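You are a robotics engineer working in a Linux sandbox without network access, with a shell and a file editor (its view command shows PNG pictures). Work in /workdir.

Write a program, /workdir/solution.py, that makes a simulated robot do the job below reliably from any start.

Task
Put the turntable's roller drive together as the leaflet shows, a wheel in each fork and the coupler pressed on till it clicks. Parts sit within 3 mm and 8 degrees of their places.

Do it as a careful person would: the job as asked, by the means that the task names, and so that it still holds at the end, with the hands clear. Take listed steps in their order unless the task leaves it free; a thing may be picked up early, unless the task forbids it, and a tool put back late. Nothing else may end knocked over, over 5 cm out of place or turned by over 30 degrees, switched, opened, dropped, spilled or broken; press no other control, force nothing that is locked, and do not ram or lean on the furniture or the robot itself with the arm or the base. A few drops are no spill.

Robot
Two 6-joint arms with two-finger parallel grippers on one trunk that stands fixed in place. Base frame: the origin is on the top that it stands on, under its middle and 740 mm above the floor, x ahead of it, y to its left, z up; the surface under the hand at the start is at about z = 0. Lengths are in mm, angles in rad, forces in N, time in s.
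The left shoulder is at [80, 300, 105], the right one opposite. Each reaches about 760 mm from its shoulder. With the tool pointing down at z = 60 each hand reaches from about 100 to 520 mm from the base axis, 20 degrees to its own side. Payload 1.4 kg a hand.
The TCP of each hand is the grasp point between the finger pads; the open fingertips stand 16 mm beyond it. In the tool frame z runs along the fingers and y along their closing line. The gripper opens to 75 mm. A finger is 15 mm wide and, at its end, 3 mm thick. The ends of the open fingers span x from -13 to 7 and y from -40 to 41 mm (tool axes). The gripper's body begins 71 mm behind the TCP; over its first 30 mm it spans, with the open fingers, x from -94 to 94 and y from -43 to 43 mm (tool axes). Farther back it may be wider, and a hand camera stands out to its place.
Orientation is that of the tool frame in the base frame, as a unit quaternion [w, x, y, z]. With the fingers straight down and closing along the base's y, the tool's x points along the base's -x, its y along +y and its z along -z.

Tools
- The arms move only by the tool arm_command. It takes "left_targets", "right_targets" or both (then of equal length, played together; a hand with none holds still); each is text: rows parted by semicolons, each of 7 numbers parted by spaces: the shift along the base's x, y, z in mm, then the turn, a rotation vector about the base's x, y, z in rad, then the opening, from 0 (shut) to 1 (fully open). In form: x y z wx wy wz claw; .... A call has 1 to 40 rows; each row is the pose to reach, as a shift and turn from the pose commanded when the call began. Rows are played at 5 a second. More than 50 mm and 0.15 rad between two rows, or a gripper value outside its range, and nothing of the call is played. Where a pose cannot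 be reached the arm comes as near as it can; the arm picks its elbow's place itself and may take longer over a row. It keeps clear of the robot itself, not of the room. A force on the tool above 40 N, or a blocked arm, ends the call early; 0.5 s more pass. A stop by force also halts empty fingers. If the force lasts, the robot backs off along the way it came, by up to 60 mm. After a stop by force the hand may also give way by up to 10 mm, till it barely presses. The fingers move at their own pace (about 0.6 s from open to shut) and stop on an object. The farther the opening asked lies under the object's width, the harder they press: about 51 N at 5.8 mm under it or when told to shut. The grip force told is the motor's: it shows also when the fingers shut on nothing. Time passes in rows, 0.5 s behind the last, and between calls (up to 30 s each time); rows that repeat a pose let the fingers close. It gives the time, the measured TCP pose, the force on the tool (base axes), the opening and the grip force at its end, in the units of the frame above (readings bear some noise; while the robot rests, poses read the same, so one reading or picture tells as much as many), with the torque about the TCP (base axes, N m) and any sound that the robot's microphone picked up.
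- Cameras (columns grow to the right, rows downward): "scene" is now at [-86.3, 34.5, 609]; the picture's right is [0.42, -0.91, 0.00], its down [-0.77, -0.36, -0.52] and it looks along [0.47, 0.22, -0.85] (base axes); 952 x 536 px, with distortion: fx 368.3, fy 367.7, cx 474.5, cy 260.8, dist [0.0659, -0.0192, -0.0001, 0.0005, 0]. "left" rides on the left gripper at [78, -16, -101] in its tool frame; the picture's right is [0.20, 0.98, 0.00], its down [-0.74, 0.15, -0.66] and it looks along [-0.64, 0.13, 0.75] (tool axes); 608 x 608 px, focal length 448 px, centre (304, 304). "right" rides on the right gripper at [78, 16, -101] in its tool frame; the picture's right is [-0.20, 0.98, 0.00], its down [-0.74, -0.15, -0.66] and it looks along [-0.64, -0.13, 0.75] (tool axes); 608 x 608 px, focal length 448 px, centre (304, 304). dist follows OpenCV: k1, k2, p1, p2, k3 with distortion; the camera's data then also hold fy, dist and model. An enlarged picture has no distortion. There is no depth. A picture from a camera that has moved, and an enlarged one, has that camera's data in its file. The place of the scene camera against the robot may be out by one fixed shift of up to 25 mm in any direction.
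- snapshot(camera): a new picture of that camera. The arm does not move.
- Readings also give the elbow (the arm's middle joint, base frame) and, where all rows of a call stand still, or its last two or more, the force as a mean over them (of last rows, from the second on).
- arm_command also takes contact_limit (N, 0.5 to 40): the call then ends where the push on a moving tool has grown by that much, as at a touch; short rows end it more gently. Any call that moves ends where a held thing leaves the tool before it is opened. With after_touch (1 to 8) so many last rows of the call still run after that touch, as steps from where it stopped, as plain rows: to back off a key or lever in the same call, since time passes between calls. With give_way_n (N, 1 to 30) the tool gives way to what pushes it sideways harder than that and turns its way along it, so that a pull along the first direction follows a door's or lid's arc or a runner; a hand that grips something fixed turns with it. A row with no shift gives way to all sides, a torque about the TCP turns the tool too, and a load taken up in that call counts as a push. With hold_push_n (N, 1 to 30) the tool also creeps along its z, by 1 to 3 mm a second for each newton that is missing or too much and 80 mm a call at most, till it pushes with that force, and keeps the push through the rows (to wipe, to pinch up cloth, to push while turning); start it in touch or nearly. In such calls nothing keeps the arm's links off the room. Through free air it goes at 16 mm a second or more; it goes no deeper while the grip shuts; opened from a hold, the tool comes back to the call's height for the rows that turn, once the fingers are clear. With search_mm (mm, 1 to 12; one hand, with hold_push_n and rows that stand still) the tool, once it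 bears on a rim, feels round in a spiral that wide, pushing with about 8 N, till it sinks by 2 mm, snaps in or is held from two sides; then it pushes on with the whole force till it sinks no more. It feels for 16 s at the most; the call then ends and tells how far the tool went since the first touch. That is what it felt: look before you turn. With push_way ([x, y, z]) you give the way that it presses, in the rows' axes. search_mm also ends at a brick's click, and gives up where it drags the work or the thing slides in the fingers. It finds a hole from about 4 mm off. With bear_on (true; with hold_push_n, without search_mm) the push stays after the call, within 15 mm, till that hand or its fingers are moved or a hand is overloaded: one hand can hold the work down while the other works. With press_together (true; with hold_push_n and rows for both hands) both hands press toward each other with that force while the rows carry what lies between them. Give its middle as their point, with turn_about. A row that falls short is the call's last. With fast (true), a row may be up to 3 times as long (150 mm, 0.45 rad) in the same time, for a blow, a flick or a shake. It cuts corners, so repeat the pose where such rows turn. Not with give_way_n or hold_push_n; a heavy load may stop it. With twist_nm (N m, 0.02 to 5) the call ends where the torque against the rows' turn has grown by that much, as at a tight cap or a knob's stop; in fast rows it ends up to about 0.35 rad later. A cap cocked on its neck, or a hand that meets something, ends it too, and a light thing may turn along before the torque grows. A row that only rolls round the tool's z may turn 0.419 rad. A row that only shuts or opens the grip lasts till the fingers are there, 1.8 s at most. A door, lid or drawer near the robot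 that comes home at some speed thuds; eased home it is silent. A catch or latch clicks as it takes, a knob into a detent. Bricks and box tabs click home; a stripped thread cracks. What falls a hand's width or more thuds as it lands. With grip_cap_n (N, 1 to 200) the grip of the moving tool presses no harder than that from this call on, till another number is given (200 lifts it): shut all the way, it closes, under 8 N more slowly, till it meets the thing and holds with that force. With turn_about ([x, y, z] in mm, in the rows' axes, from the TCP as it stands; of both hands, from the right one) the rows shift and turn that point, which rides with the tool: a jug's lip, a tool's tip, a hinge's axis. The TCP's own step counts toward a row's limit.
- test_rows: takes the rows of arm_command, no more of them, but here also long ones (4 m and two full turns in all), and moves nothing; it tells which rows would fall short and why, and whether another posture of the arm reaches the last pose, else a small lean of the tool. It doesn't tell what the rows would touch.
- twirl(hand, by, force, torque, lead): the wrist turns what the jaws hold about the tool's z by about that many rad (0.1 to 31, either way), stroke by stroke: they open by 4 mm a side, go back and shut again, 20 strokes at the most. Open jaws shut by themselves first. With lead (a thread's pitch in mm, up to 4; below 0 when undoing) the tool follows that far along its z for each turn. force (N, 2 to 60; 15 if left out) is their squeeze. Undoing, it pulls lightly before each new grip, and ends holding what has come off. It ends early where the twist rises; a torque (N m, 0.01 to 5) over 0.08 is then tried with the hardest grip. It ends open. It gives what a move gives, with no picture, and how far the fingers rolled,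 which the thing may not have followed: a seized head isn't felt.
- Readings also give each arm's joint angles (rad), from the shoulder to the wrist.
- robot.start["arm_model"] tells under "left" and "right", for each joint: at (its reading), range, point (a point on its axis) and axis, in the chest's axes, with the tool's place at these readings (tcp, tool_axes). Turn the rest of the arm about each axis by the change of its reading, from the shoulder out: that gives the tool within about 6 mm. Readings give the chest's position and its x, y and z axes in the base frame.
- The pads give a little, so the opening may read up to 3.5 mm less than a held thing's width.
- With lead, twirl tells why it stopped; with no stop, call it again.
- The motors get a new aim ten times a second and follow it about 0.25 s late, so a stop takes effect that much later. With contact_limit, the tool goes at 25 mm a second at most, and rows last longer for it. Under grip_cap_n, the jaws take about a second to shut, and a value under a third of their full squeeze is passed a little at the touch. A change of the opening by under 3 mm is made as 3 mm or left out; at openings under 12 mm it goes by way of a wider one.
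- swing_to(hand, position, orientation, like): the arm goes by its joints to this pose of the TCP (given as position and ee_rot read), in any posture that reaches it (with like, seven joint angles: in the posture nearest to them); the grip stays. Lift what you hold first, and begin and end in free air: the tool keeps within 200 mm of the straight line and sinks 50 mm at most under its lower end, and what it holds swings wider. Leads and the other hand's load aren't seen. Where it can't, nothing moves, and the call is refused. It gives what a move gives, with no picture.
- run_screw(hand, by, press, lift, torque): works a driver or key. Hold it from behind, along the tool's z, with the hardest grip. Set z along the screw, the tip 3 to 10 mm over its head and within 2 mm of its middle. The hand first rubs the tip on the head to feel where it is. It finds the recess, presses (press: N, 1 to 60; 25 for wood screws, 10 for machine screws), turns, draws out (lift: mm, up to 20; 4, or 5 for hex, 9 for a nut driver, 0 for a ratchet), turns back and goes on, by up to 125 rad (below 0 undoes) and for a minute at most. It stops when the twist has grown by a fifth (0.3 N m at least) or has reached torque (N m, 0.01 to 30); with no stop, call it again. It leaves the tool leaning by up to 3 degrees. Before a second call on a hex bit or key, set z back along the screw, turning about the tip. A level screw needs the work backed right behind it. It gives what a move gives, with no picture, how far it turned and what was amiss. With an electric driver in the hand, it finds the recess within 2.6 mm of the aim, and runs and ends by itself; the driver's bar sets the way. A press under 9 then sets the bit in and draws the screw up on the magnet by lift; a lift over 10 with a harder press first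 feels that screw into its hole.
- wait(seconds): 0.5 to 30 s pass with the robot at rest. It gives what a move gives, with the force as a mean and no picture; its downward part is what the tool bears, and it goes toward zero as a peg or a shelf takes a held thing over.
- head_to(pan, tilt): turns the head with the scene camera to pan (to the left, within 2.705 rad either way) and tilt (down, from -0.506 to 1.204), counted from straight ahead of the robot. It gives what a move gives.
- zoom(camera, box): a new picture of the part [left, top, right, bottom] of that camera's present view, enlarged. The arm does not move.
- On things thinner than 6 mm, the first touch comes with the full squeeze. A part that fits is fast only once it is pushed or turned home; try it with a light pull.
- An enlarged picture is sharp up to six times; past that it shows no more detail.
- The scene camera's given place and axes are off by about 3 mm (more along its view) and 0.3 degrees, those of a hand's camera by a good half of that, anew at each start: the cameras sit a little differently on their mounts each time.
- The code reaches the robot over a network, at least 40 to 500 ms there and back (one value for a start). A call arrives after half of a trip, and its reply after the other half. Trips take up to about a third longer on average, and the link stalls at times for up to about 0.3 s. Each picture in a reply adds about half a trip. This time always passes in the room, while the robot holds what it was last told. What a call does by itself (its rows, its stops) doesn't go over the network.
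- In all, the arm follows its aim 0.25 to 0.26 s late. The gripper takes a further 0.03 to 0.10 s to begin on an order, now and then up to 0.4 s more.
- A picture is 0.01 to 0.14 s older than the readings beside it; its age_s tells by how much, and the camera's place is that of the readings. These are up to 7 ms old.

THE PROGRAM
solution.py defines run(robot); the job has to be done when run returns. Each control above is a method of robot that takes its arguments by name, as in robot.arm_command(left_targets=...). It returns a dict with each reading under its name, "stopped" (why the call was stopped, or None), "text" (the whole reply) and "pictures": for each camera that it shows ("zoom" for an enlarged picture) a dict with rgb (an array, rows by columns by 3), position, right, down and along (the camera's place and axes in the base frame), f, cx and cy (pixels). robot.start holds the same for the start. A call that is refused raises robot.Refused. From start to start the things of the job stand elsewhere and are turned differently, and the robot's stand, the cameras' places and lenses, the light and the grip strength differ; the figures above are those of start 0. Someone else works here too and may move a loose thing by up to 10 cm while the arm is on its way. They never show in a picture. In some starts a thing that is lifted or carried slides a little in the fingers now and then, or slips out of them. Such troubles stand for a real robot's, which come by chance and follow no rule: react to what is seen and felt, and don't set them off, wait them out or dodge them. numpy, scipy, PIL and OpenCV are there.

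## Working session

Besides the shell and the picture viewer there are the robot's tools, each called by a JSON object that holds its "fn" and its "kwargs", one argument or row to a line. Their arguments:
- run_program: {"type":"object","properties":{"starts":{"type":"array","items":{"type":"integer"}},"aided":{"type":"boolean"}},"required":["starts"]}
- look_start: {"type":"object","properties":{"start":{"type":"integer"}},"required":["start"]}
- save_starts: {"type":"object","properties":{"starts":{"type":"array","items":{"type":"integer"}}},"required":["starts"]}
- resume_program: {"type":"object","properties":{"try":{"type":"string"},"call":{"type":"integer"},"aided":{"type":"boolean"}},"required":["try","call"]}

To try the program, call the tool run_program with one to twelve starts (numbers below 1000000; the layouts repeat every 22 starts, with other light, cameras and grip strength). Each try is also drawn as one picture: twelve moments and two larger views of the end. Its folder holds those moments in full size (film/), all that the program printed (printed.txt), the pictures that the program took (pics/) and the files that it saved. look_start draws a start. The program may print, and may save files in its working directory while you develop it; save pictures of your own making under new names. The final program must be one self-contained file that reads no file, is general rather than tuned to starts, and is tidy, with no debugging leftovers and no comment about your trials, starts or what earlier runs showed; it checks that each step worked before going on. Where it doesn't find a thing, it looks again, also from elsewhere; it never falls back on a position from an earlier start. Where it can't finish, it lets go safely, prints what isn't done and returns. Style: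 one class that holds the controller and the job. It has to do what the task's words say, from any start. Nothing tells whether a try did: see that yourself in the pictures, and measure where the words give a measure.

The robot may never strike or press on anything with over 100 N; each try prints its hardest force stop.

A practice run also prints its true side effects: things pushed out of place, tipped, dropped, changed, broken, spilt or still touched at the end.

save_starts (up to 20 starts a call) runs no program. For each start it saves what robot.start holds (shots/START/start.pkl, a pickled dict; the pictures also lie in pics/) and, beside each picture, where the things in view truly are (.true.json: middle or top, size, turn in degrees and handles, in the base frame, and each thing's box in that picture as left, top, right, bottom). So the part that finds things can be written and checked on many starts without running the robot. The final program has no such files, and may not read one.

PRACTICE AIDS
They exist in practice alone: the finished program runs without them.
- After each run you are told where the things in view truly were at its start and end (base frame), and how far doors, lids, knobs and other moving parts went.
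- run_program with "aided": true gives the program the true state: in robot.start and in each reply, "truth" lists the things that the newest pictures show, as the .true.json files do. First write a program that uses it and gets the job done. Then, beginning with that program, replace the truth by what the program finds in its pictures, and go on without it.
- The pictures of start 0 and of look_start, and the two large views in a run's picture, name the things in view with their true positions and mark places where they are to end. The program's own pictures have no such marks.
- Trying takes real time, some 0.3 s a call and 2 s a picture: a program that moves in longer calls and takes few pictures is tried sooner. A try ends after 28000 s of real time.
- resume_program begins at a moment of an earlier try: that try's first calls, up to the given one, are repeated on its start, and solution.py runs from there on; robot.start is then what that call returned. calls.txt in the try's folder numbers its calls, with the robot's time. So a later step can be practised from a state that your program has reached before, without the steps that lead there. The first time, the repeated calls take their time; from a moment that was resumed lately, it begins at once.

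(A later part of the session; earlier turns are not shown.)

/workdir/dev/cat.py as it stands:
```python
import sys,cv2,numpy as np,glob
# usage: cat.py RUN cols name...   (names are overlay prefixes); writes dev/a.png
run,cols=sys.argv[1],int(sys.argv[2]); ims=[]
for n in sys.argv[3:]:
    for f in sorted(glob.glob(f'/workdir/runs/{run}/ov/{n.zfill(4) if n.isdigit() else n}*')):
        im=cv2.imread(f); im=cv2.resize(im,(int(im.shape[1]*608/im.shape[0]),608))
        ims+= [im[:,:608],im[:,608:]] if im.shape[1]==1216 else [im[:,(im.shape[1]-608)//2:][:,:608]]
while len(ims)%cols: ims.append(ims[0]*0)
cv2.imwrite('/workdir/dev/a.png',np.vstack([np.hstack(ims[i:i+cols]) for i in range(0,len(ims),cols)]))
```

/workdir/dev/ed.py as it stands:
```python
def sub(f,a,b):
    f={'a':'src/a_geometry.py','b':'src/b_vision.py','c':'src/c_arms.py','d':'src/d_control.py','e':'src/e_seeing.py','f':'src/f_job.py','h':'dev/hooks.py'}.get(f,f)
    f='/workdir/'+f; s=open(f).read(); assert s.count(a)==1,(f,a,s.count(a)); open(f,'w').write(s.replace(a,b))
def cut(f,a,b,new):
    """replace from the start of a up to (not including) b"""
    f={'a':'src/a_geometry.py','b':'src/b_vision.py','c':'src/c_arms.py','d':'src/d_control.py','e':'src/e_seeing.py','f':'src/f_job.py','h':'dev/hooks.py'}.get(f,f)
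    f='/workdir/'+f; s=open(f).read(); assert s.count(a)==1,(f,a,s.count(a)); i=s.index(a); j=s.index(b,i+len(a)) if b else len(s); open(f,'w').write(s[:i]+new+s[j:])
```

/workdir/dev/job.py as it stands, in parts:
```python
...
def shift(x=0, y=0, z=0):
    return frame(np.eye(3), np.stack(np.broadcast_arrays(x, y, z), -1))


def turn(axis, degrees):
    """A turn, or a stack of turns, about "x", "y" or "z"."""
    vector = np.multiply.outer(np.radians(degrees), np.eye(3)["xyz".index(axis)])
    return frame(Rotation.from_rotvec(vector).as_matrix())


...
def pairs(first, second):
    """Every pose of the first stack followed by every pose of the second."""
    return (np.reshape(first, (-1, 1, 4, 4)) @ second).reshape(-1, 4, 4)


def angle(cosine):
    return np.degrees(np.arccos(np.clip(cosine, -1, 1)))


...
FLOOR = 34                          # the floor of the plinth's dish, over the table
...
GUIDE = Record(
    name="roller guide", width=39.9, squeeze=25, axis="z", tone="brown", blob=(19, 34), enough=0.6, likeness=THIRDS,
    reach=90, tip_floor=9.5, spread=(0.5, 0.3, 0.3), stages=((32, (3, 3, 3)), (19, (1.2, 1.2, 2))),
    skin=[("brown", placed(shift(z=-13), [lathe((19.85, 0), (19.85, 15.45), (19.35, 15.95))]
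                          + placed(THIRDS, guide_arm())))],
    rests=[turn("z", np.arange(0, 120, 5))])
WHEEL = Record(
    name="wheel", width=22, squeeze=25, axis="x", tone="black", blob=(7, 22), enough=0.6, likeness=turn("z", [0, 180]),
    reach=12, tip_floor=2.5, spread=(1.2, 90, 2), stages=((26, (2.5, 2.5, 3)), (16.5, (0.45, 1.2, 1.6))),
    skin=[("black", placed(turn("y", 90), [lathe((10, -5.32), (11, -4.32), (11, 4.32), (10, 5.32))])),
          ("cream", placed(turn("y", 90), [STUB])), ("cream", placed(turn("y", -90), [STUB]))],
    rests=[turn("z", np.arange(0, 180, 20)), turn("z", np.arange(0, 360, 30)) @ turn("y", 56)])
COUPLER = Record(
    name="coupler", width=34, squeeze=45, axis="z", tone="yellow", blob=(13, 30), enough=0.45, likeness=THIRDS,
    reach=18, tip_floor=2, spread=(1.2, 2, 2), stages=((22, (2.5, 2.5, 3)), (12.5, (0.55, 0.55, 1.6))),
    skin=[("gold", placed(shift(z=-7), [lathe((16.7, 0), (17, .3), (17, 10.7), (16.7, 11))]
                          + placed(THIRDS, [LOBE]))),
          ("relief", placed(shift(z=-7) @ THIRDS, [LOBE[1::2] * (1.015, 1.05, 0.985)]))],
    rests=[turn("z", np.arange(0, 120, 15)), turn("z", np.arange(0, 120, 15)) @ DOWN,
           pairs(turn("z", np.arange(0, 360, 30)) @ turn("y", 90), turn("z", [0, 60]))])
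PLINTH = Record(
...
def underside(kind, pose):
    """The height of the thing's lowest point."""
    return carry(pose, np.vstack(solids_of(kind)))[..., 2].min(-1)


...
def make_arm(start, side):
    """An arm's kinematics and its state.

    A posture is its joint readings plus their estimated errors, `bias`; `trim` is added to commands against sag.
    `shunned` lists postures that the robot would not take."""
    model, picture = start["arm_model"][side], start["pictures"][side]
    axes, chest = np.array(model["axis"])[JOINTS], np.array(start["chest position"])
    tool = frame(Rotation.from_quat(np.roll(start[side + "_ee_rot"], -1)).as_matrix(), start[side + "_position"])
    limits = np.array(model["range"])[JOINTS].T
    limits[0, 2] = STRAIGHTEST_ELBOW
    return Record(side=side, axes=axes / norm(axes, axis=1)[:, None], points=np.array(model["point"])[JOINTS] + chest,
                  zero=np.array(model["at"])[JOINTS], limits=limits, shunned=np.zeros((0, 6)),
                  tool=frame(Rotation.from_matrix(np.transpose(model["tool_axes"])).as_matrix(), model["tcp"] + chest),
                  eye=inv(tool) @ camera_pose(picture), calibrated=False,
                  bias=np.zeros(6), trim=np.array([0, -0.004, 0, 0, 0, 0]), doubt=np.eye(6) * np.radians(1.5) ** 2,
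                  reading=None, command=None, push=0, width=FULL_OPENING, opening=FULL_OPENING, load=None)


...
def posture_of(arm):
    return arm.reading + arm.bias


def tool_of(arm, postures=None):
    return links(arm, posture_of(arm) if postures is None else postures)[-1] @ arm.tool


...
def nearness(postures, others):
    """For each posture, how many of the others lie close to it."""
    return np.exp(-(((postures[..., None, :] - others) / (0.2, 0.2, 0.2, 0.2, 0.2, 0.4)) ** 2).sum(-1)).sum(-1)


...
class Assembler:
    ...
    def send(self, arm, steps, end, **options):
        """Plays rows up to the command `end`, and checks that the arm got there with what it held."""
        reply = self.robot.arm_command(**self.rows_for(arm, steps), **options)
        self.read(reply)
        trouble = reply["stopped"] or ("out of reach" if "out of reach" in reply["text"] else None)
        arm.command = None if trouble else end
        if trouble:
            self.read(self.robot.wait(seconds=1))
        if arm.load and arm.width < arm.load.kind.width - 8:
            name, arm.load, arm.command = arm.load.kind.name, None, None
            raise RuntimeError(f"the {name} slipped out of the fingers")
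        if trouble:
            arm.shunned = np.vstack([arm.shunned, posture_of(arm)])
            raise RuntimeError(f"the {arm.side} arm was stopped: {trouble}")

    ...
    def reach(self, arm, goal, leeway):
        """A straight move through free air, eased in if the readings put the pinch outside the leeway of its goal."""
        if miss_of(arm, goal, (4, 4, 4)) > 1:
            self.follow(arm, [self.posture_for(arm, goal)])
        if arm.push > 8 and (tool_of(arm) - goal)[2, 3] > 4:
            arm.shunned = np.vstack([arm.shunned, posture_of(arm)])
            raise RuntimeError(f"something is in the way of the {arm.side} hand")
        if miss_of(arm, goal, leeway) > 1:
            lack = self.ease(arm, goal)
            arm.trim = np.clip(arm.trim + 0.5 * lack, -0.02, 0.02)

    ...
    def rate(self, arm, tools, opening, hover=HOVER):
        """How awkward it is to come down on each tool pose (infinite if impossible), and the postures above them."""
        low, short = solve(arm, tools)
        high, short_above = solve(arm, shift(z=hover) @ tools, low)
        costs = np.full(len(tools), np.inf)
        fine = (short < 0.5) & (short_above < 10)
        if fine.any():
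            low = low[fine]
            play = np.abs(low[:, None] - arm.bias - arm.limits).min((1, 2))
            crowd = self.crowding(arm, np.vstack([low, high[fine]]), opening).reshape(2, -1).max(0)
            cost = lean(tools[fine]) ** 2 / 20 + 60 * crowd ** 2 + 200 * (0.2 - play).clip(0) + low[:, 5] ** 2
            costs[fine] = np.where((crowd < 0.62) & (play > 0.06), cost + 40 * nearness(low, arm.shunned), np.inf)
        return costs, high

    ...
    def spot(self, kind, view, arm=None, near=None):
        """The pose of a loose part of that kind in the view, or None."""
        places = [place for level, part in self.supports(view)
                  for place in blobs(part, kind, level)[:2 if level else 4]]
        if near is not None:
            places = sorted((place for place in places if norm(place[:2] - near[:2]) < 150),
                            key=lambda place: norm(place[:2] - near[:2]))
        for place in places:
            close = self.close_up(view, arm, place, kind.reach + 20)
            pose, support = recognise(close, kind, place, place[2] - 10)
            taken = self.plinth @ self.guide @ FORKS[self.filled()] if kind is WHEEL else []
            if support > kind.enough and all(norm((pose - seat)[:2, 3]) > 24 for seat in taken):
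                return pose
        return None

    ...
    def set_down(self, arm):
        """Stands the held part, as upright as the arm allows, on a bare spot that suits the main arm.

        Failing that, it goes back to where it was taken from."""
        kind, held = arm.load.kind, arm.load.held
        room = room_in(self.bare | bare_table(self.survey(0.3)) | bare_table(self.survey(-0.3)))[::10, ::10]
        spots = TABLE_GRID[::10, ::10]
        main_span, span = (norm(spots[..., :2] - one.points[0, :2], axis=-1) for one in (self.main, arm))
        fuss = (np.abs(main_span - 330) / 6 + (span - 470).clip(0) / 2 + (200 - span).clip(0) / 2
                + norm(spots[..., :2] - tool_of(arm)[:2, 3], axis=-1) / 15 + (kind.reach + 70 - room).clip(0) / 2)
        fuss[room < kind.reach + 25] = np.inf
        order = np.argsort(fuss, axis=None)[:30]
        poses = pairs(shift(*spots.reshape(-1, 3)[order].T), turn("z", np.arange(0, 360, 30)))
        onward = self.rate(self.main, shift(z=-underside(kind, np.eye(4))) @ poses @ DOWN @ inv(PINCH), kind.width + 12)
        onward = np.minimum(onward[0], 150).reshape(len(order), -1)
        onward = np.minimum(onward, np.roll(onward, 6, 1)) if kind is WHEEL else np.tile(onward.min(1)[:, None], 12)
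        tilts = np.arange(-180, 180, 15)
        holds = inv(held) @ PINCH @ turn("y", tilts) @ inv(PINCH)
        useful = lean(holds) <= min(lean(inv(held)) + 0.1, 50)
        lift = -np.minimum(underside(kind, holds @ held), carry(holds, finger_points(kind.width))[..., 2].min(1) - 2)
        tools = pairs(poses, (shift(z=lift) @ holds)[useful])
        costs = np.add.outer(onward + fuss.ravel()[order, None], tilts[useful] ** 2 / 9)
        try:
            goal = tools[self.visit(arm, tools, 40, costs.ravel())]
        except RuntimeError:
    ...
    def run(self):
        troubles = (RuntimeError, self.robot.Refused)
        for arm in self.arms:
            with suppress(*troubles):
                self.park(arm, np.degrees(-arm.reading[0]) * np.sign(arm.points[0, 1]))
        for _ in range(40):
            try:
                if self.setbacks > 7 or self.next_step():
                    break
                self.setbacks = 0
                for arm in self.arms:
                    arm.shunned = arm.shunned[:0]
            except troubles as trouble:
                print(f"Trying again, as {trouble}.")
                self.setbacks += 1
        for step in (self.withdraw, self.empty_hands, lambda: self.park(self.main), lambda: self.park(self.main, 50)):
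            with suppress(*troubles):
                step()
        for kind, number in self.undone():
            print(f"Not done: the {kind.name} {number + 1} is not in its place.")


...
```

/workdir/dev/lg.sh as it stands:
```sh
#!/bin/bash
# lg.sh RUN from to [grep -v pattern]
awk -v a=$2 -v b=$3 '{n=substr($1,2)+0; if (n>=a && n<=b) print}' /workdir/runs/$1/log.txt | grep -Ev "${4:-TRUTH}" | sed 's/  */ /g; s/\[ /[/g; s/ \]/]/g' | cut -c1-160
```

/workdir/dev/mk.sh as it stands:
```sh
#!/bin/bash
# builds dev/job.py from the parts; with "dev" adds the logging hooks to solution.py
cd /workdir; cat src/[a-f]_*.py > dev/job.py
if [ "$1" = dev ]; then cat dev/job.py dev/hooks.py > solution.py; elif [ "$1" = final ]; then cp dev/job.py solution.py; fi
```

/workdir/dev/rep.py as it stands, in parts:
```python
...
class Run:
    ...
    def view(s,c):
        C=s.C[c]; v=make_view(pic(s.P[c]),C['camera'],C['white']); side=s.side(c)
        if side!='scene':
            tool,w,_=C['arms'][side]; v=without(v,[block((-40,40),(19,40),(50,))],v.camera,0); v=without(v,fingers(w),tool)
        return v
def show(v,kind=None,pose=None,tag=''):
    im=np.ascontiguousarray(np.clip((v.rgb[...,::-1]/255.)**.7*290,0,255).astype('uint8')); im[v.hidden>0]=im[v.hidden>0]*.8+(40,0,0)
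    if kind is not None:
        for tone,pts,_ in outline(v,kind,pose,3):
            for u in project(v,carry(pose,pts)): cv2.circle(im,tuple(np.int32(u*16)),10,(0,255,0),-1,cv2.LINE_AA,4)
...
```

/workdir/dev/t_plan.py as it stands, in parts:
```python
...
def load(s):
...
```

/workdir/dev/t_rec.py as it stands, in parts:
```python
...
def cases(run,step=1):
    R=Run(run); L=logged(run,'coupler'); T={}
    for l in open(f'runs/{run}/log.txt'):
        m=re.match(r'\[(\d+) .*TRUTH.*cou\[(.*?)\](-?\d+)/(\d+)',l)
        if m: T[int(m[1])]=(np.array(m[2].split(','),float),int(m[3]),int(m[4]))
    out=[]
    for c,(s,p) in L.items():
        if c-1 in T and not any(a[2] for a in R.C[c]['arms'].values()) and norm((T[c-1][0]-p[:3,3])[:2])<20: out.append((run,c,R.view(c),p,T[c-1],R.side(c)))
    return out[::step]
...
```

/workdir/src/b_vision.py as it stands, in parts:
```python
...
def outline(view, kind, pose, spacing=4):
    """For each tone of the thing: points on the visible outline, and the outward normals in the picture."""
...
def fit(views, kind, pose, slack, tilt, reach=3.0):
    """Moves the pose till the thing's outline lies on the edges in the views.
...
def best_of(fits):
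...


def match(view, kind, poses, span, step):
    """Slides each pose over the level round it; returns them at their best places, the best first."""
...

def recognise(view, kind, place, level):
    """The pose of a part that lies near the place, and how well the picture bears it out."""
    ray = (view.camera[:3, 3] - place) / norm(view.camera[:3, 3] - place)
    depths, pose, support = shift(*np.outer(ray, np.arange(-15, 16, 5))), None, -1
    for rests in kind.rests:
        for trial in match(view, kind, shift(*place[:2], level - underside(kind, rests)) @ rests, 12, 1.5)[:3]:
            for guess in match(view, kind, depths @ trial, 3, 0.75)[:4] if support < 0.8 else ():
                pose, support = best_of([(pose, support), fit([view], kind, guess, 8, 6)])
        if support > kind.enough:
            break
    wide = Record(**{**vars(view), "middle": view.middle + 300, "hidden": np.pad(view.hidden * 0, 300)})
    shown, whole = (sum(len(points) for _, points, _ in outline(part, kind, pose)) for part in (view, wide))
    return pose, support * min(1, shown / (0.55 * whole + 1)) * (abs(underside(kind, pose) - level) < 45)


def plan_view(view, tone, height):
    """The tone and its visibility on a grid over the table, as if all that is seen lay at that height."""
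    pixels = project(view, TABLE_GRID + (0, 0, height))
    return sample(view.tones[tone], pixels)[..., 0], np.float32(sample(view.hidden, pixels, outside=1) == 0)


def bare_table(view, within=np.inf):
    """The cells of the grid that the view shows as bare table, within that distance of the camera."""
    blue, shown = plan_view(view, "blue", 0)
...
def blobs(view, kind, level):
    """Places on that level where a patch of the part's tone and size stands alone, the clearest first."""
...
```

```bash
cd /workdir; . dev/env; cat > dev/t_rec2.py <<'EOF'
from rep import *
import time,sys
S=pickle.load(open('/tmp/cou.pkl','rb'))
def run(S,rec):
    for r,c,v,p,t,side in S:
        level=34 if t[0][2]>30 else 0; t0=time.time()
        pose,s=rec(v,COUPLER,np.r_[p[:2,3]+(2,-2),level+10],level)
        tilt=angle(pose[2,2]); ok=abs(tilt-t[2])<12
        d=np.degrees(np.arctan2(pose[1,2],pose[0,2]))
        if t[2]==90: ok&=abs((d-(t[1]-90)+180)%360-180)<15
        print(r[-3:],c,side[0],t[1:],'-> %.2f tilt %.0f dir %.0f %s %.1fs'%(s,tilt,d,'' if ok else 'WRONG',time.time()-t0),getattr(rec,'info',''),flush=True)
def count(view,kind,pose): return sum(len(p) for _,p,_ in outline(view,kind,pose))
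def rec(view, kind, place, level):
    ray = (view.camera[:3, 3] - place) / norm(view.camera[:3, 3] - place)
    depths = shift(*np.outer(ray, np.arange(-15, 16, 5))); res=[]
    for rests in kind.rests:
        pose, support = None,-1
        for trial in match(view, kind, shift(*place[:2], level - underside(kind, rests)) @ rests, 12, 1.5)[:3]:
            for guess in match(view, kind, depths @ trial, 3, 0.75)[:4] if support < 0.8 else ():
                pose, support = best_of([(pose, support), fit([view], kind, guess, 8, 6)])
        res.append((pose,support))
    rec.info=' '.join('%.2f(%d)'%(s,s*count(view,kind,p)) for p,s in res)
    return best_of(res)
if __name__=='__main__':
    COUPLER.rests[2]=pairs(turn("z", np.arange(0, 360, 20)) @ turn("y", 90), turn("z", np.arange(0,120,15)))
    k=int(sys.argv[1]); run(S[k::2],rec)
EOF
(python dev/t_rec2.py 0 > /tmp/o0 & python dev/t_rec2.py 1 > /tmp/o1; wait); cat /tmp/o0 /tmp/o1 | sort -k1,1n -k2,2n
```

```text
122 342 l (63, 0) -> 0.80 tilt 1 dir 159  1.6s 0.80(326) 0.75(178) 0.28(109)
123 440 s (87, 0) -> 0.93 tilt 2 dir -155  1.2s 0.93(142) 0.79(73) 0.58(78)
123 445 l (87, 0) -> 0.88 tilt 1 dir 150  1.4s 0.88(367) 0.73(195) 0.33(132)
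123 465 l (93, 0) -> 0.85 tilt 0 dir -81  1.4s 0.85(353) 0.70(184) 0.29(116)
123 470 l (93, 0) -> 0.82 tilt 2 dir 98  1.4s 0.82(354) 0.75(180) 0.33(159)
124 20 s (178, 161) -> 0.83 tilt 163 dir 178  1.1s 0.33(47) 0.83(75) 0.66(90)
124 29 l (178, 161) -> 0.83 tilt 163 dir 173  1.4s 0.38(150) 0.83(208) 0.28(107)
124 61 l (-82, 180) -> 0.81 tilt 179 dir -40  1.4s 0.32(129) 0.81(206) 0.36(151)
124 103 l (-82, 180) -> 0.80 tilt 179 dir -57  1.5s 0.28(112) 0.80(207) 0.25(113)
124 139 l (11, 90) -> 0.90 tilt 90 dir -80  1.4s 0.34(148) 0.37(111) 0.90(409)
124 149 l (11, 90) -> 0.91 tilt 91 dir -80  1.4s 0.33(152) 0.51(143) 0.91(407)
124 159 l (11, 90) -> 0.91 tilt 90 dir -80  1.4s 0.30(134) 0.37(110) 0.91(414)
124 167 l (11, 90) -> 0.82 tilt 91 dir -80  1.3s 0.17(55) 0.25(82) 0.82(191)
124 175 l (11, 90) -> 0.88 tilt 90 dir -80  1.4s 0.31(140) 0.38(110) 0.88(396)
124 185 l (11, 90) -> 0.90 tilt 90 dir -80  1.4s 0.34(148) 0.52(146) 0.90(407)
124 193 l (11, 90) -> 0.84 tilt 91 dir -80  1.3s 0.19(79) 0.23(60) 0.84(204)
124 202 l (11, 90) -> 0.88 tilt 92 dir -79  1.4s 0.24(98) 0.37(100) 0.88(233)
124 225 l (11, 90) -> 0.81 tilt 90 dir -80  1.5s 0.27(130) 0.35(103) 0.81(349)
124 234 l (11, 90) -> 0.79 tilt 90 dir -80  1.6s 0.19(83) 0.20(53) 0.79(173)
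124 255 l (11, 90) -> 0.90 tilt 91 dir -80  1.5s 0.27(114) 0.36(102) 0.90(404)
124 283 l (11, 90) -> 0.70 tilt 91 dir -80  1.7s 0.20(91) 0.26(68) 0.70(262)
124 293 l (11, 90) -> 0.82 tilt 92 dir -79  1.4s 0.20(74) 0.30(79) 0.82(222)
124 302 l (11, 90) -> 0.78 tilt 90 dir -80  1.6s 0.21(98) 0.23(57) 0.78(169)
124 339 l (72, 180) -> 0.89 tilt 179 dir -40  1.4s 0.26(110) 0.89(237) 0.25(114)
124 368 l (71, 90) -> 0.81 tilt 89 dir 160 WRONG 1.5s 0.27(108) 0.68(161) 0.81(377)
124 405 l (-179, 180) -> 0.79 tilt 180 dir -52  1.6s 0.42(179) 0.79(213) 0.49(209)
124 448 s (45, 90) -> 0.84 tilt 89 dir 137 WRONG 1.1s 0.26(37) 0.20(17) 0.84(68)
124 457 l (45, 90) -> 0.65 tilt 87 dir 134 WRONG 1.5s 0.20(91) 0.21(52) 0.65(146)
124 490 l (45, 90) -> 0.79 tilt 92 dir -46  1.6s 0.31(135) 0.38(113) 0.79(211)
125 456 s (-59, 0) -> 0.84 tilt 2 dir -156  1.2s 0.84(178) 0.70(93) 0.49(93)
125 461 l (-59, 0) -> 0.89 tilt 1 dir 160  1.3s 0.89(383) 0.79(196) 0.37(150)
125 479 l (-68, 0) -> 0.85 tilt 0 dir 176  1.4s 0.85(370) 0.77(181) 0.31(118)
125 484 l (-68, 0) -> 0.88 tilt 1 dir 154  1.3s 0.88(372) 0.70(171) 0.32(127)
126 227 s (131, 0) -> 0.85 tilt 2 dir 168  1.1s 0.85(134) 0.70(71) 0.73(68)
126 232 l (155, 0) -> 0.96 tilt 172 dir -21 WRONG 0.5s 0.91(31) 0.96(22) 0.93(41)
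126 237 s (156, 0) -> 0.87 tilt 2 dir 175  1.1s 0.87(123) 0.62(56) 0.71(64)
126 242 l (156, 0) -> 0.93 tilt 2 dir 97  1.1s 0.93(408) 0.82(199) 0.29(112)
127 374 s (95, 0) -> 0.76 tilt 4 dir 142  1.4s 0.76(159) 0.63(73) 0.44(75)
127 380 l (95, 0) -> 0.88 tilt 1 dir 126  1.2s 0.88(380) 0.41(95) 0.27(100)
127 398 l (34, 18) -> 0.85 tilt 17 dir -136  1.4s 0.85(372) 0.72(171) 0.27(104)
127 404 l (34, 18) -> 0.86 tilt 16 dir -133  1.6s 0.86(358) 0.41(108) 0.27(107)
128 330 s (110, 0) -> 0.88 tilt 1 dir -173  1.1s 0.88(204) 0.74(99) 0.43(89)
128 335 l (110, 0) -> 0.93 tilt 2 dir 105  1.2s 0.93(411) 0.81(213) 0.33(147)
129 221 s (-118, 0) -> 0.92 tilt 2 dir 177  1.1s 0.92(145) 0.79(80) 0.77(69)
129 226 l (-118, 0) -> 0.75 tilt 179 dir -72 WRONG 1.6s 0.71(281) 0.75(192) 0.30(115)
129 243 l (-118, 0) -> 0.92 tilt 1 dir 105  0.8s 0.92(116) 0.61(46) 0.60(45)
129 246 s (-118, 0) -> 0.95 tilt 2 dir 177  0.9s 0.95(149) 0.80(81) 0.79(72)
130 297 s (-119, 0) -> 0.94 tilt 2 dir 170  1.0s 0.94(148) 0.81(83) 0.58(89)
130 302 l (-119, 0) -> 0.81 tilt 1 dir 102  1.1s 0.81(338) 0.81(194) 0.30(111)
130 319 l (-119, 0) -> 0.83 tilt 179 dir -83 WRONG 1.4s 0.78(342) 0.83(206) 0.29(110)
130 324 l (-119, 0) -> 0.86 tilt 2 dir 91  1.3s 0.86(358) 0.77(187) 0.30(118)
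131 613 s (156, 0) -> 0.90 tilt 2 dir -143  0.9s 0.90(156) 0.80(79) 0.38(55)
131 618 l (156, 0) -> 0.90 tilt 1 dir 133  1.1s 0.90(389) 0.82(204) 0.27(107)
131 636 l (154, 0) -> 0.84 tilt 1 dir 143  1.1s 0.84(369) 0.84(200) 0.30(116)
134 428 r (-171, 0) -> 0.83 tilt 179 dir 102 WRONG 1.4s 0.79(351) 0.83(194) 0.32(123)
134 433 r (-171, 0) -> 0.82 tilt 2 dir 88  1.3s 0.82(356) 0.80(182) 0.32(121)
134 448 r (-171, 0) -> 0.79 tilt 178 dir -78 WRONG 1.6s 0.77(335) 0.79(188) 0.31(118)
134 453 r (-171, 0) -> 0.80 tilt 1 dir 40  1.6s 0.80(337) 0.77(173) 0.34(124)
138 312 s (-109, 0) -> 0.72 tilt 2 dir 146  1.3s 0.72(107) 0.53(48) 0.48(65)
138 317 r (-109, 0) -> 0.75 tilt 2 dir 153  1.7s 0.75(304) 0.72(187) 0.27(107)
```

```bash
cd /workdir; . dev/env; python - <<'EOF'
from ed import *
cut('b','def recognise(','def plan_view(','''def recognise(view, kind, place, level):
    """The pose of a part that lies near the place, and how well the picture bears it out.

    Of two poses that fit about as well, the one that explains more edges wins."""
    def length(pose, within=view):
        return sum(len(points) for _, points, _ in outline(within, kind, pose))

    ray = (view.camera[:3, 3] - place) / norm(view.camera[:3, 3] - place)
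    depths, fits = shift(*np.outer(ray, np.arange(-15, 16, 5))), []
    guesses = (guess for rests in kind.rests
               for trial in match(view, kind, shift(*place[:2], level - underside(kind, rests)) @ rests, 12, 1.5)[:3]
               for guess in match(view, kind, depths @ trial, 3, 0.75)[:4])
    for count, guess in enumerate(guesses, 1):
        fits.append(fit([view], kind, guess, 8, 6))
        if count % 4 == 0 and best_of(fits)[1] > 0.8:
            break
    pose, support = max(fits, key=lambda result: result[1] ** 2 * length(result[0]))
    wide = Record(**{**vars(view), "middle": view.middle + 300, "hidden": np.pad(view.hidden * 0, 300)})
    shown = min(1, length(pose) / (0.55 * length(pose, wide) + 1))
    return pose, support * shown * (abs(underside(kind, pose) - level) < 45)


''')
sub('a','''pairs(turn("z", np.arange(0, 360, 30)) @ turn("y", 90), turn("z", [0, 60]))])''','''pairs(turn("z", np.arange(0, 360, 20)) @ turn("y", 90), turn("z", np.arange(0, 120, 15)))])''')
EOF
dev/mk.sh dev; sed -i 's/run(S\[k::2\],rec)/run(S[k::2],recognise)/' dev/t_rec2.py; (python dev/t_rec2.py 0 > /tmp/o0 & python dev/t_rec2.py 1 > /tmp/o1; wait); cat /tmp/o0 /tmp/o1 | sort -k1,1n -k2,2n | awk '/WRONG/ || $7<0.7'; python dev/cat.py 029_start124 4 368 448 457 490
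```

```text
124 234 l (11, 90) -> 0.66 tilt 91 dir 100 WRONG 1.6s 
124 302 l (11, 90) -> 0.59 tilt 90 dir 100 WRONG 1.6s 
124 368 l (71, 90) -> 0.81 tilt 89 dir 160 WRONG 1.3s 
124 448 s (45, 90) -> 0.83 tilt 88 dir 137 WRONG 1.1s 
124 457 l (45, 90) -> 0.61 tilt 94 dir -46  1.7s 
126 232 l (155, 0) -> 0.12 tilt 17 dir 175 WRONG 0.1s 
129 243 l (-118, 0) -> 0.42 tilt 1 dir 105  0.1s 
```

View /workdir/dev/a.png

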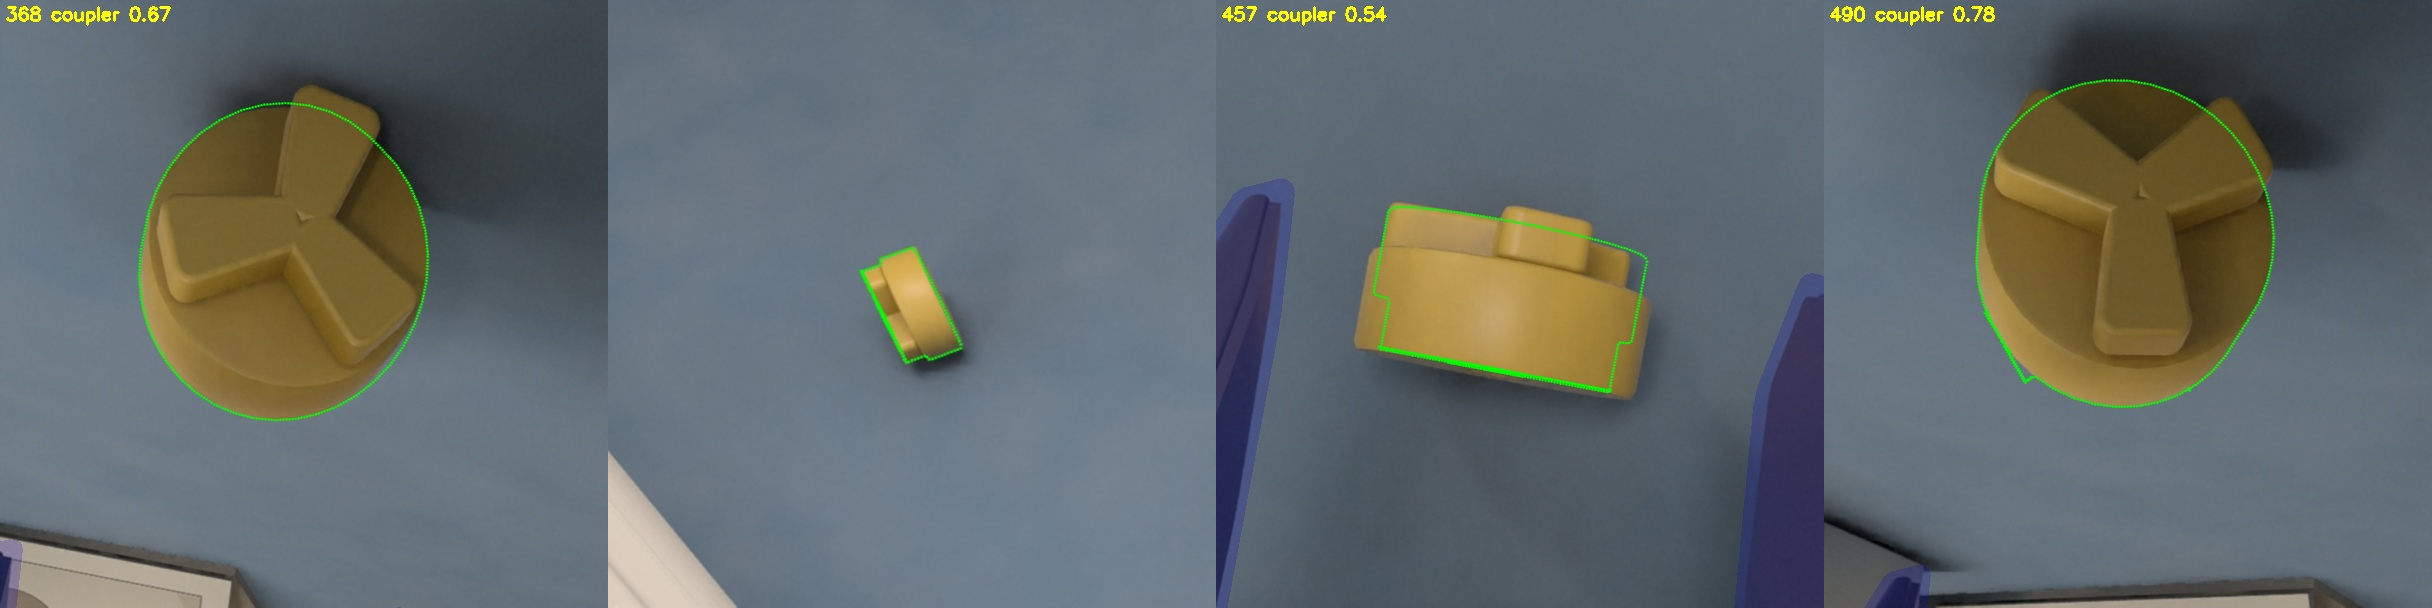

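```bash
cd /workdir; . dev/env; python - <<'EOF'
from ed import *
sub('b','if count % 4 == 0 and best_of(fits)[1] > 0.8:','if count in (4, 8, 12) and best_of(fits)[1] > 0.8:')
sub('b','result[1] ** 2 * length','result[1] ** 4 * length')
sub('a','''           pairs(turn("z", np.arange(0, 360, 20)) @ turn("y", 90), turn("z", np.arange(0, 120, 15)))])''',
'''           *np.split(pairs(turn("z", np.arange(0, 360, 18)) @ turn("y", 90), turn("z", np.arange(0, 120, 15))), 4)])''')
EOF
dev/mk.sh dev; sed -i '/COUPLER.rests\[2\]=/d' dev/t_rec2.py; (python dev/t_rec2.py 0 > /tmp/o0 & python dev/t_rec2.py 1 > /tmp/o1; wait); cat /tmp/o0 /tmp/o1 | sort -k1,1n -k2,2n | awk '/WRONG/ || $7<0.75 || $2>440'
```

```text
123 445 l (87, 0) -> 0.88 tilt 1 dir 150  0.2s 
123 465 l (93, 0) -> 0.85 tilt 0 dir -81  0.2s 
123 470 l (93, 0) -> 0.82 tilt 2 dir 98  0.2s 
124 283 l (11, 90) -> 0.68 tilt 91 dir -80  2.7s 
124 368 l (71, 90) -> 0.84 tilt 89 dir 160 WRONG 2.8s 
124 448 s (45, 90) -> 0.88 tilt 88 dir 138 WRONG 2.2s 
124 457 l (45, 90) -> 0.61 tilt 93 dir -47  2.6s 
124 490 l (45, 90) -> 0.93 tilt 89 dir 134 WRONG 2.9s 
125 456 s (-59, 0) -> 0.84 tilt 2 dir -156  0.1s 
125 461 l (-59, 0) -> 0.89 tilt 1 dir 160  0.2s 
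125 479 l (-68, 0) -> 0.85 tilt 0 dir 176  0.2s 
125 484 l (-68, 0) -> 0.88 tilt 1 dir 154  0.2s 
126 232 l (155, 0) -> 0.12 tilt 17 dir 175 WRONG 0.1s 
129 226 l (-118, 0) -> 0.71 tilt 2 dir 98  2.6s 
129 243 l (-118, 0) -> 0.42 tilt 1 dir 105  0.1s 
131 613 s (156, 0) -> 0.90 tilt 2 dir -143  0.1s 
131 618 l (156, 0) -> 0.90 tilt 1 dir 133  0.2s 
131 636 l (154, 0) -> 0.84 tilt 1 dir 143  0.2s 
134 448 r (-171, 0) -> 0.77 tilt 1 dir 69  2.6s 
134 453 r (-171, 0) -> 0.80 tilt 1 dir 40  2.7s 
138 312 s (-109, 0) -> 0.72 tilt 2 dir 146  2.2s 
```

{"fn": "resume_program", "kwargs": {
  "try": "027_start124",
  "call": 375,
  "aided": true
}}

```text
start 124: the program ran to its end; ended at 947 s after 257 calls; force stops 0; side effects: none; picture: runs/030_start124/film.png
truly, at the start (base frame, mm): turntable plinth middle [353.0, 203.0, 30.0], turned -93.0 degrees; roller guide middle [351.0, 455.0, 8.0], turned 12.0 degrees; turntable wheel middle [398.0, 32.0, 11.0], turned -165.0 degrees; turntable wheel middle [182.0, 113.0, 11.0], turned 129.0 degrees; turntable wheel middle [463.0, 20.0, 11.0], turned 170.0 degrees; drive coupler middle [227.0, -208.0, 9.0], turned 142.0 degrees; leaflet middle [602.0, 217.0, 133.0], turned -89.0 degrees; wheel rest middle [232.0, -85.0, 4.0], turned -90.0 degrees
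truly, at the end (base frame, mm): turntable plinth middle [353.0, 203.0, 30.0], turned -93.0 degrees; roller guide middle [346.0, 218.0, 42.0], turned 26.0 degrees; turntable wheel middle [433.0, 198.0, 45.0], turned 177.0 degrees; turntable wheel middle [308.0, 136.0, 45.0], turned 55.0 degrees; turntable wheel middle [317.0, 276.0, 45.0], turned 116.0 degrees; drive coupler middle [136.0, 56.0, 17.0], turned -102.0 degrees; wheel rest middle [232.0, -85.0, 4.0], turned -90.0 degrees
Trying again, as the left arm was stopped: out of reach.
Trying again, as the left arm was stopped: out of reach.
Trying again, as the left arm was stopped: out of reach.
Trying again, as the coupler is no longer where it was seen.
Trying again, as the coupler is no longer where it was seen.
Trying again, as the coupler is no longer where it was seen.
Trying again, as the coupler is no longer where it was seen.
Trying again, as the coupler is no longer where it was seen.
Not done: the coupler 1 is not in its place.
```

```bash
cd /workdir; . dev/env; dev/lg.sh 030_start124 40 530 'XXX' | grep -v "follow\|fit coupler 0.[23]\|bias\|plinth 0\|park\|bother\|withdraw\|fetch\|find\|grip\|AIM\|ease" | sed 's/TRUTH.*cou/TRUTH cou/; s/ moved.*//' | awk '{k=$1 $3 $4; if (k!=p && l) print l; p=k; l=$0} END{print l}' | awk '$3!="TRUTH" || $4$5$6!=t {print} $3=="TRUTH"{t=$4$5$6}' | head -100 | cut -c1-130
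```

```text
[41 550s] TRUTH cou[340, 151, 86]179/161
[43 551s] TRUTH cou[341, 151, 86]179/161
[45 556s] visit left lean 30 q [0.93 0.54 1.57 1.47 1.29 0.52]
[53 570s] TRUTH cou[155, 57, 9]146/180
[54 570s] fit coupler 0.79 [152.24 52.66 5.34] h-59.0 t[5.98 3.4]
[54 570s] pick left coupler 
[58 586s] visit left lean 47 q [0.88 -0.34 2.44 0.63 0.85 -1.06]
[60 586s] fit coupler 0.81 [147.99 48.58 15.21] h-94.2 t[-1.15 -2.77]
[62 596s] visit left lean 46 q [1.5 -0.46 2.51 0.49 2.14 0.74]
[64 596s] fit coupler 0.64 [147.66 48.53 16.52] h-113.8 t[1.09 -2.38]
[66 601s] visit left lean 47 q [1.54 -0.43 2.5 0.5 2.2 0.77]
[66 601s] descend left 
[67 601s] fit coupler 0.66 [147.44 48.34 16.73] h-104.3 t[1.02 -2.34]
[69 603s] fit coupler 0.78 [147.24 48.97 16.37] h-93.8 t[-0.1 -1.34]
[71 605s] fit coupler 0.77 [146.65 48.82 16.19] h-93.5 t[-0.02 -1.25]
[72 606s] REPLY arm_command None ["left hand out of reach, approached as far as the arm can: row 1 (row 1: the arm would meet the 
[77 611s] fit coupler 0.95 [147.85 48.46 15.76] h-178.6 t[1.33 -1.51]
[77 611s] pick left coupler 
[81 630s] visit left lean 46 q [0.92 -0.39 2.48 0.51 0.95 -0.8]
[83 630s] fit coupler 0.77 [148.8 48.37 15.58] h-94.8 t[-0.96 -2.88]
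[85 640s] visit left lean 46 q [1.5 -0.46 2.51 0.48 2.13 0.73]
[87 640s] fit coupler 0.64 [147.26 48.41 16.11] h-115.5 t[1.07 -2.27]
[89 646s] visit left lean 47 q [1.54 -0.45 2.51 0.49 2.18 0.73]
[89 646s] descend left 
[90 646s] fit coupler 0.66 [147. 48.28 16.53] h-106.3 t[1.02 -2.3]
[92 647s] fit coupler 0.75 [147.58 49.3 16.44] h-93.7 t[-0.26 -1.31]
[94 649s] fit coupler 0.79 [147.09 48.83 16.1] h-93.4 t[0.01 -1.32]
[95 650s] REPLY arm_command None ["left hand out of reach, approached as far as the arm can: row 1 (row 1: the arm would meet the 
[100 655s] fit coupler 0.97 [148.58 48.43 15.99] h177.1 t[1.39 -1.51]
[100 655s] pick left coupler 
[104 674s] visit left lean 46 q [0.9 -0.35 2.44 0.57 0.9 -0.9]
[106 674s] fit coupler 0.81 [148.21 48.63 14.84] h-94.7 t[-1.21 -2.67]
[108 684s] visit left lean 46 q [1.49 -0.47 2.51 0.48 2.13 0.72]
[110 684s] fit coupler 0.63 [147.67 48.03 17.05] h-123.1 t[1.03 -2.42]
[112 690s] visit left lean 47 q [1.54 -0.43 2.5 0.52 2.2 0.78]
[112 690s] descend left 
[113 690s] fit coupler 0.65 [147.59 48.16 16.98] h-114.0 t[1.07 -2.31]
[115 691s] fit coupler 0.79 [147.27 48.91 16.85] h-93.8 t[-0.17 -1.51]
[116 694s] REPLY arm_command None ["left hand out of reach, approached as far as the arm can: row 7 (row 7: the arm would meet the
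[121 698s] fit coupler 0.94 [148.5 49.49 15.55] h179.9 t[1.3 -1.23]
[121 698s] pick left coupler 
[125 714s] visit left lean 46 q [0.9 -0.38 2.47 0.54 0.93 -0.85]
[127 714s] fit coupler 0.80 [148.2 48.84 15.04] h-94.5 t[-1.09 -2.7]
[129 724s] visit left lean 46 q [1.5 -0.46 2.5 0.49 2.14 0.74]
[131 724s] fit coupler 0.77 [147.56 47.85 17.38] h-92.3 t[1.14 -2.44]
[133 729s] visit left lean 47 q [1.55 -0.42 2.49 0.53 2.21 0.8]
[133 729s] descend left 
[134 729s] fit coupler 0.73 [147.47 48.15 16.78] h-93.8 t[1.07 -2.33]
[136 731s] fit coupler 0.69 [148.17 49.46 16.37] h-91.8 t[-0.23 -1.27]
[138 732s] fit coupler 0.67 [148.84 48.65 17.78] h-93.9 t[-0.1 -1.77]
[141 736s] fit coupler 0.67 [148.07 48.42 17.25] h-94.3 t[-0.16 -1.59]
[144 740s] fit coupler 0.82 [147.09 51.85 57.75] h-93.0 t[0.16 0.11]
[144 740s] held [3.24 0.05 10.32] [-129.32 -74. 55.84] skew 134.1
[144 740s] set_down left
[146 742s] TRUTH cou[155, 58, 50]147/179
[150 753s] visit left lean 29 q [1.06 0.59 1.48 1.35 1.14 1.02]
[158 770s] TRUTH cou[114, -36, 9]-176/180
[161 772s] fit coupler 0.88 [113.86 -42.01 2.19] h-111.9 t[18.16 -6.17]
[161 772s] pick left coupler 
[164 783s] visit left lean 42 q [1.04 0.65 1.46 1.41 0.94 0.82]
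[166 783s] fit coupler 1.00 [103.56 -40.72 13.14] h179.4 t[-0.38 -0.62]
[168 795s] visit left lean 46 q [1.27 -0.15 2.33 0.29 1.12 -0.49]
[170 795s] fit coupler 0.59 [104.79 -45.69 18.02] h-74.1 t[-0.93 -3.35]
[172 804s] visit left lean 47 q [1.15 0.32 1.73 1.19 0.76 -1.77]
[174 804s] fit coupler 0.76 [104.05 -41.98 15.74] h-176.0 t[-2.56 -1.89]
[176 810s] visit left lean 48 q [1.14 0.36 1.7 1.26 0.75 -1.83]
[176 810s] descend left 
[177 810s] fit coupler 0.80 [103.81 -41.51 15.88] h-176.1 t[-2.61 -1.69]
[179 811s] fit coupler 0.79 [102.7 -42.38 16.44] h-177.2 t[-1.61 -1.23]
[181 813s] fit coupler 0.44 [99.93 -43.73 15.41] h-171.1 t[1.18 -1.85]
[183 814s] fit coupler 0.69 [101.01 -44.66 16.34] h-173.6 t[-2.12 -2.29]
[185 816s] fit coupler 0.53 [101.86 -42.94 15.88] h-175.0 t[0.28 -0.81]
[188 819s] fit coupler 0.59 [101.26 -44.93 55.24] h-172.5 t[0.46 -3.26]
[188 819s] held [0.54 0.49 10.15] [-161.52 -16.12 71.72] skew 132.3
[188 819s] set_down left
[190 821s] TRUTH cou[115, -38, 48]-174/178
[192 823s] TRUTH cou[115, -39, 49]-174/178
[194 833s] visit left lean 42 q [0.91 0.6 1.64 1.51 1.13 0.6]
[201 848s] TRUTH cou[136, 56, 17]-102/90
[204 850s] fit coupler 0.92 [134.6 51.03 13.36] h-100.5 t[-56.17 11.27]
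[204 850s] pick right coupler 
[204 850s] calibrate right
[206 850s] fit whole 0.89 [220.15 -344.25 127.98] h165.1 t[-0.13 -0.43]
[209 861s] visit right lean 37 q [1.56 0.45 1.49 1.38 2.19 1.79]
[210 861s] !! TROUBLE in pick the coupler is no longer where it was seen
[217 871s] fit coupler 0.92 [133.92 50.88 15.27] h-101.0 t[-56.18 11.27]
[217 871s] pick right coupler 
[220 881s] visit right lean 37 q [1.55 0.44 1.5 1.37 2.19 1.79]
[221 881s] !! TROUBLE in pick the coupler is no longer where it was seen
[228 891s] fit coupler 0.92 [134.17 50.94 14.47] h-100.8 t[-56.15 11.38]
[228 891s] pick right coupler 
[231 902s] visit right lean 37 q [1.57 0.44 1.5 1.38 2.19 1.8]
[232 902s] !! TROUBLE in pick the coupler is no longer where it was seen
[239 911s] fit coupler 0.92 [134.28 50.97 14.15] h-105.8 t[-56.08 11.72]
[239 911s] pick right coupler 
[242 922s] visit right lean 37 q [1.56 0.47 1.46 1.41 2.19 1.8]
[243 922s] !! TROUBLE in pick the coupler is no longer where it was seen
[250 931s] fit coupler 0.92 [134.45 50.99 13.82] h-104.4 t[-56.16 11.33]
[250 931s] pick right coupler 
[253 942s] visit right lean 37 q [1.56 0.45 1.48 1.39 2.19 1.8]
```

```bash
cd /workdir; . dev/env; cat > dev/t_v.py <<'EOF'
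from rep import *
R=Run(sys.argv[1]); kind={'c':COUPLER,'w':WHEEL,'g':GUIDE}[sys.argv[2]]; ims=[]
for c in map(int,sys.argv[3:]):
    v=R.view(c); im=show(v,tag=str(c)); print(c,blobs(v,kind,0)[:4])
    ims.append(cv2.resize(im,(int(im.shape[1]*608/im.shape[0]),608)))
cv2.imwrite('dev/a.png',np.hstack(ims))
EOF
python dev/t_v.py 030_start124 c 210
```

```text
210 []
```

View /workdir/dev/a.png

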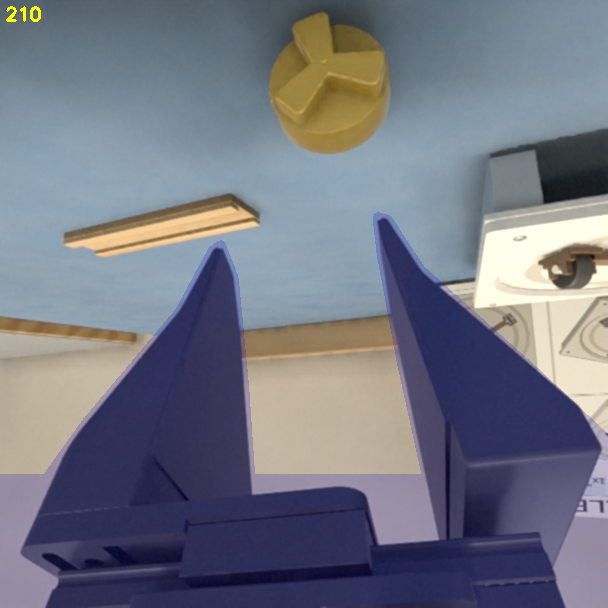

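```bash
cd /workdir; . dev/env; python - <<'EOF'
from ed import *
sub('e','''                            key=lambda place: norm(place[:2] - near[:2]))
''','''                            key=lambda place: norm(place[:2] - near[:2]))
            places.append(np.r_[near[:2], 10 + FLOOR * (near[2] > FLOOR)])
''')
sub('d','''        if trouble:
            arm.shunned = np.vstack([arm.shunned, posture_of(arm)])
''','''        if trouble:
''')
sub('d','''            arm.shunned = np.vstack([arm.shunned, posture_of(arm)])
            raise RuntimeError(f"something''','''            raise RuntimeError(f"something''')
sub('d','''            costs[fine] = np.where((crowd < 0.62) & (play > 0.06), cost + 40 * nearness(low, arm.shunned), np.inf)
''','''            cost += 40 * np.maximum(nearness(low, arm.shunned), nearness(high[fine], arm.shunned))
            costs[fine] = np.where((crowd < 0.62) & (play > 0.06), cost, np.inf)
''')
sub('c','`shunned` lists postures that the robot would not take.','`shunned` lists postures that the robot would not take, or in which something went wrong.')
sub('f','''                self.setbacks += 1
''','''                self.setbacks += 1
                for arm in self.arms:
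                    arm.shunned = np.vstack([arm.shunned, posture_of(arm)])
''')
sub('f','tilts = np.arange(-180, 180, 15)','tilts = np.arange(-180, 180, 7.5)')
sub('f','''                + norm(spots[..., :2] - tool_of(arm)[:2, 3], axis=-1) / 15 + (kind.reach + 70 - room).clip(0) / 2)
''','''                + norm(spots[..., :2] - tool_of(arm)[:2, 3], axis=-1) / 15 + (kind.reach + 70 - room).clip(0) / 2
                + (280 - norm(spots, axis=-1)).clip(0) / 2)
''')
EOF
dev/mk.sh dev; awk 'length>120' src/*.py
```

```text
(no output)
```

{"fn": "resume_program", "kwargs": {
  "try": "027_start124",
  "call": 375,
  "aided": true
}}

```text
start 124: the program ran to its end; ended at 808 s after 209 calls; force stops 0; side effects: none; picture: runs/031_start124/film.png
truly, at the start (base frame, mm): turntable plinth middle [353.0, 203.0, 30.0], turned -93.0 degrees; roller guide middle [351.0, 455.0, 8.0], turned 12.0 degrees; turntable wheel middle [398.0, 32.0, 11.0], turned -165.0 degrees; turntable wheel middle [182.0, 113.0, 11.0], turned 129.0 degrees; turntable wheel middle [463.0, 20.0, 11.0], turned 170.0 degrees; drive coupler middle [227.0, -208.0, 9.0], turned 142.0 degrees; leaflet middle [602.0, 217.0, 133.0], turned -89.0 degrees; wheel rest middle [232.0, -85.0, 4.0], turned -90.0 degrees
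truly, at the end (base frame, mm): turntable plinth middle [353.0, 203.0, 30.0], turned -93.0 degrees; roller guide middle [346.0, 218.0, 42.0], turned 26.0 degrees; turntable wheel middle [433.0, 198.0, 45.0], turned 176.0 degrees; turntable wheel middle [308.0, 137.0, 45.0], turned 54.0 degrees; turntable wheel middle [317.0, 276.0, 45.0], turned 116.0 degrees; drive coupler middle [353.0, 203.0, 60.0], turned -93.0 degrees; wheel rest middle [232.0, -85.0, 4.0], turned -90.0 degrees
```

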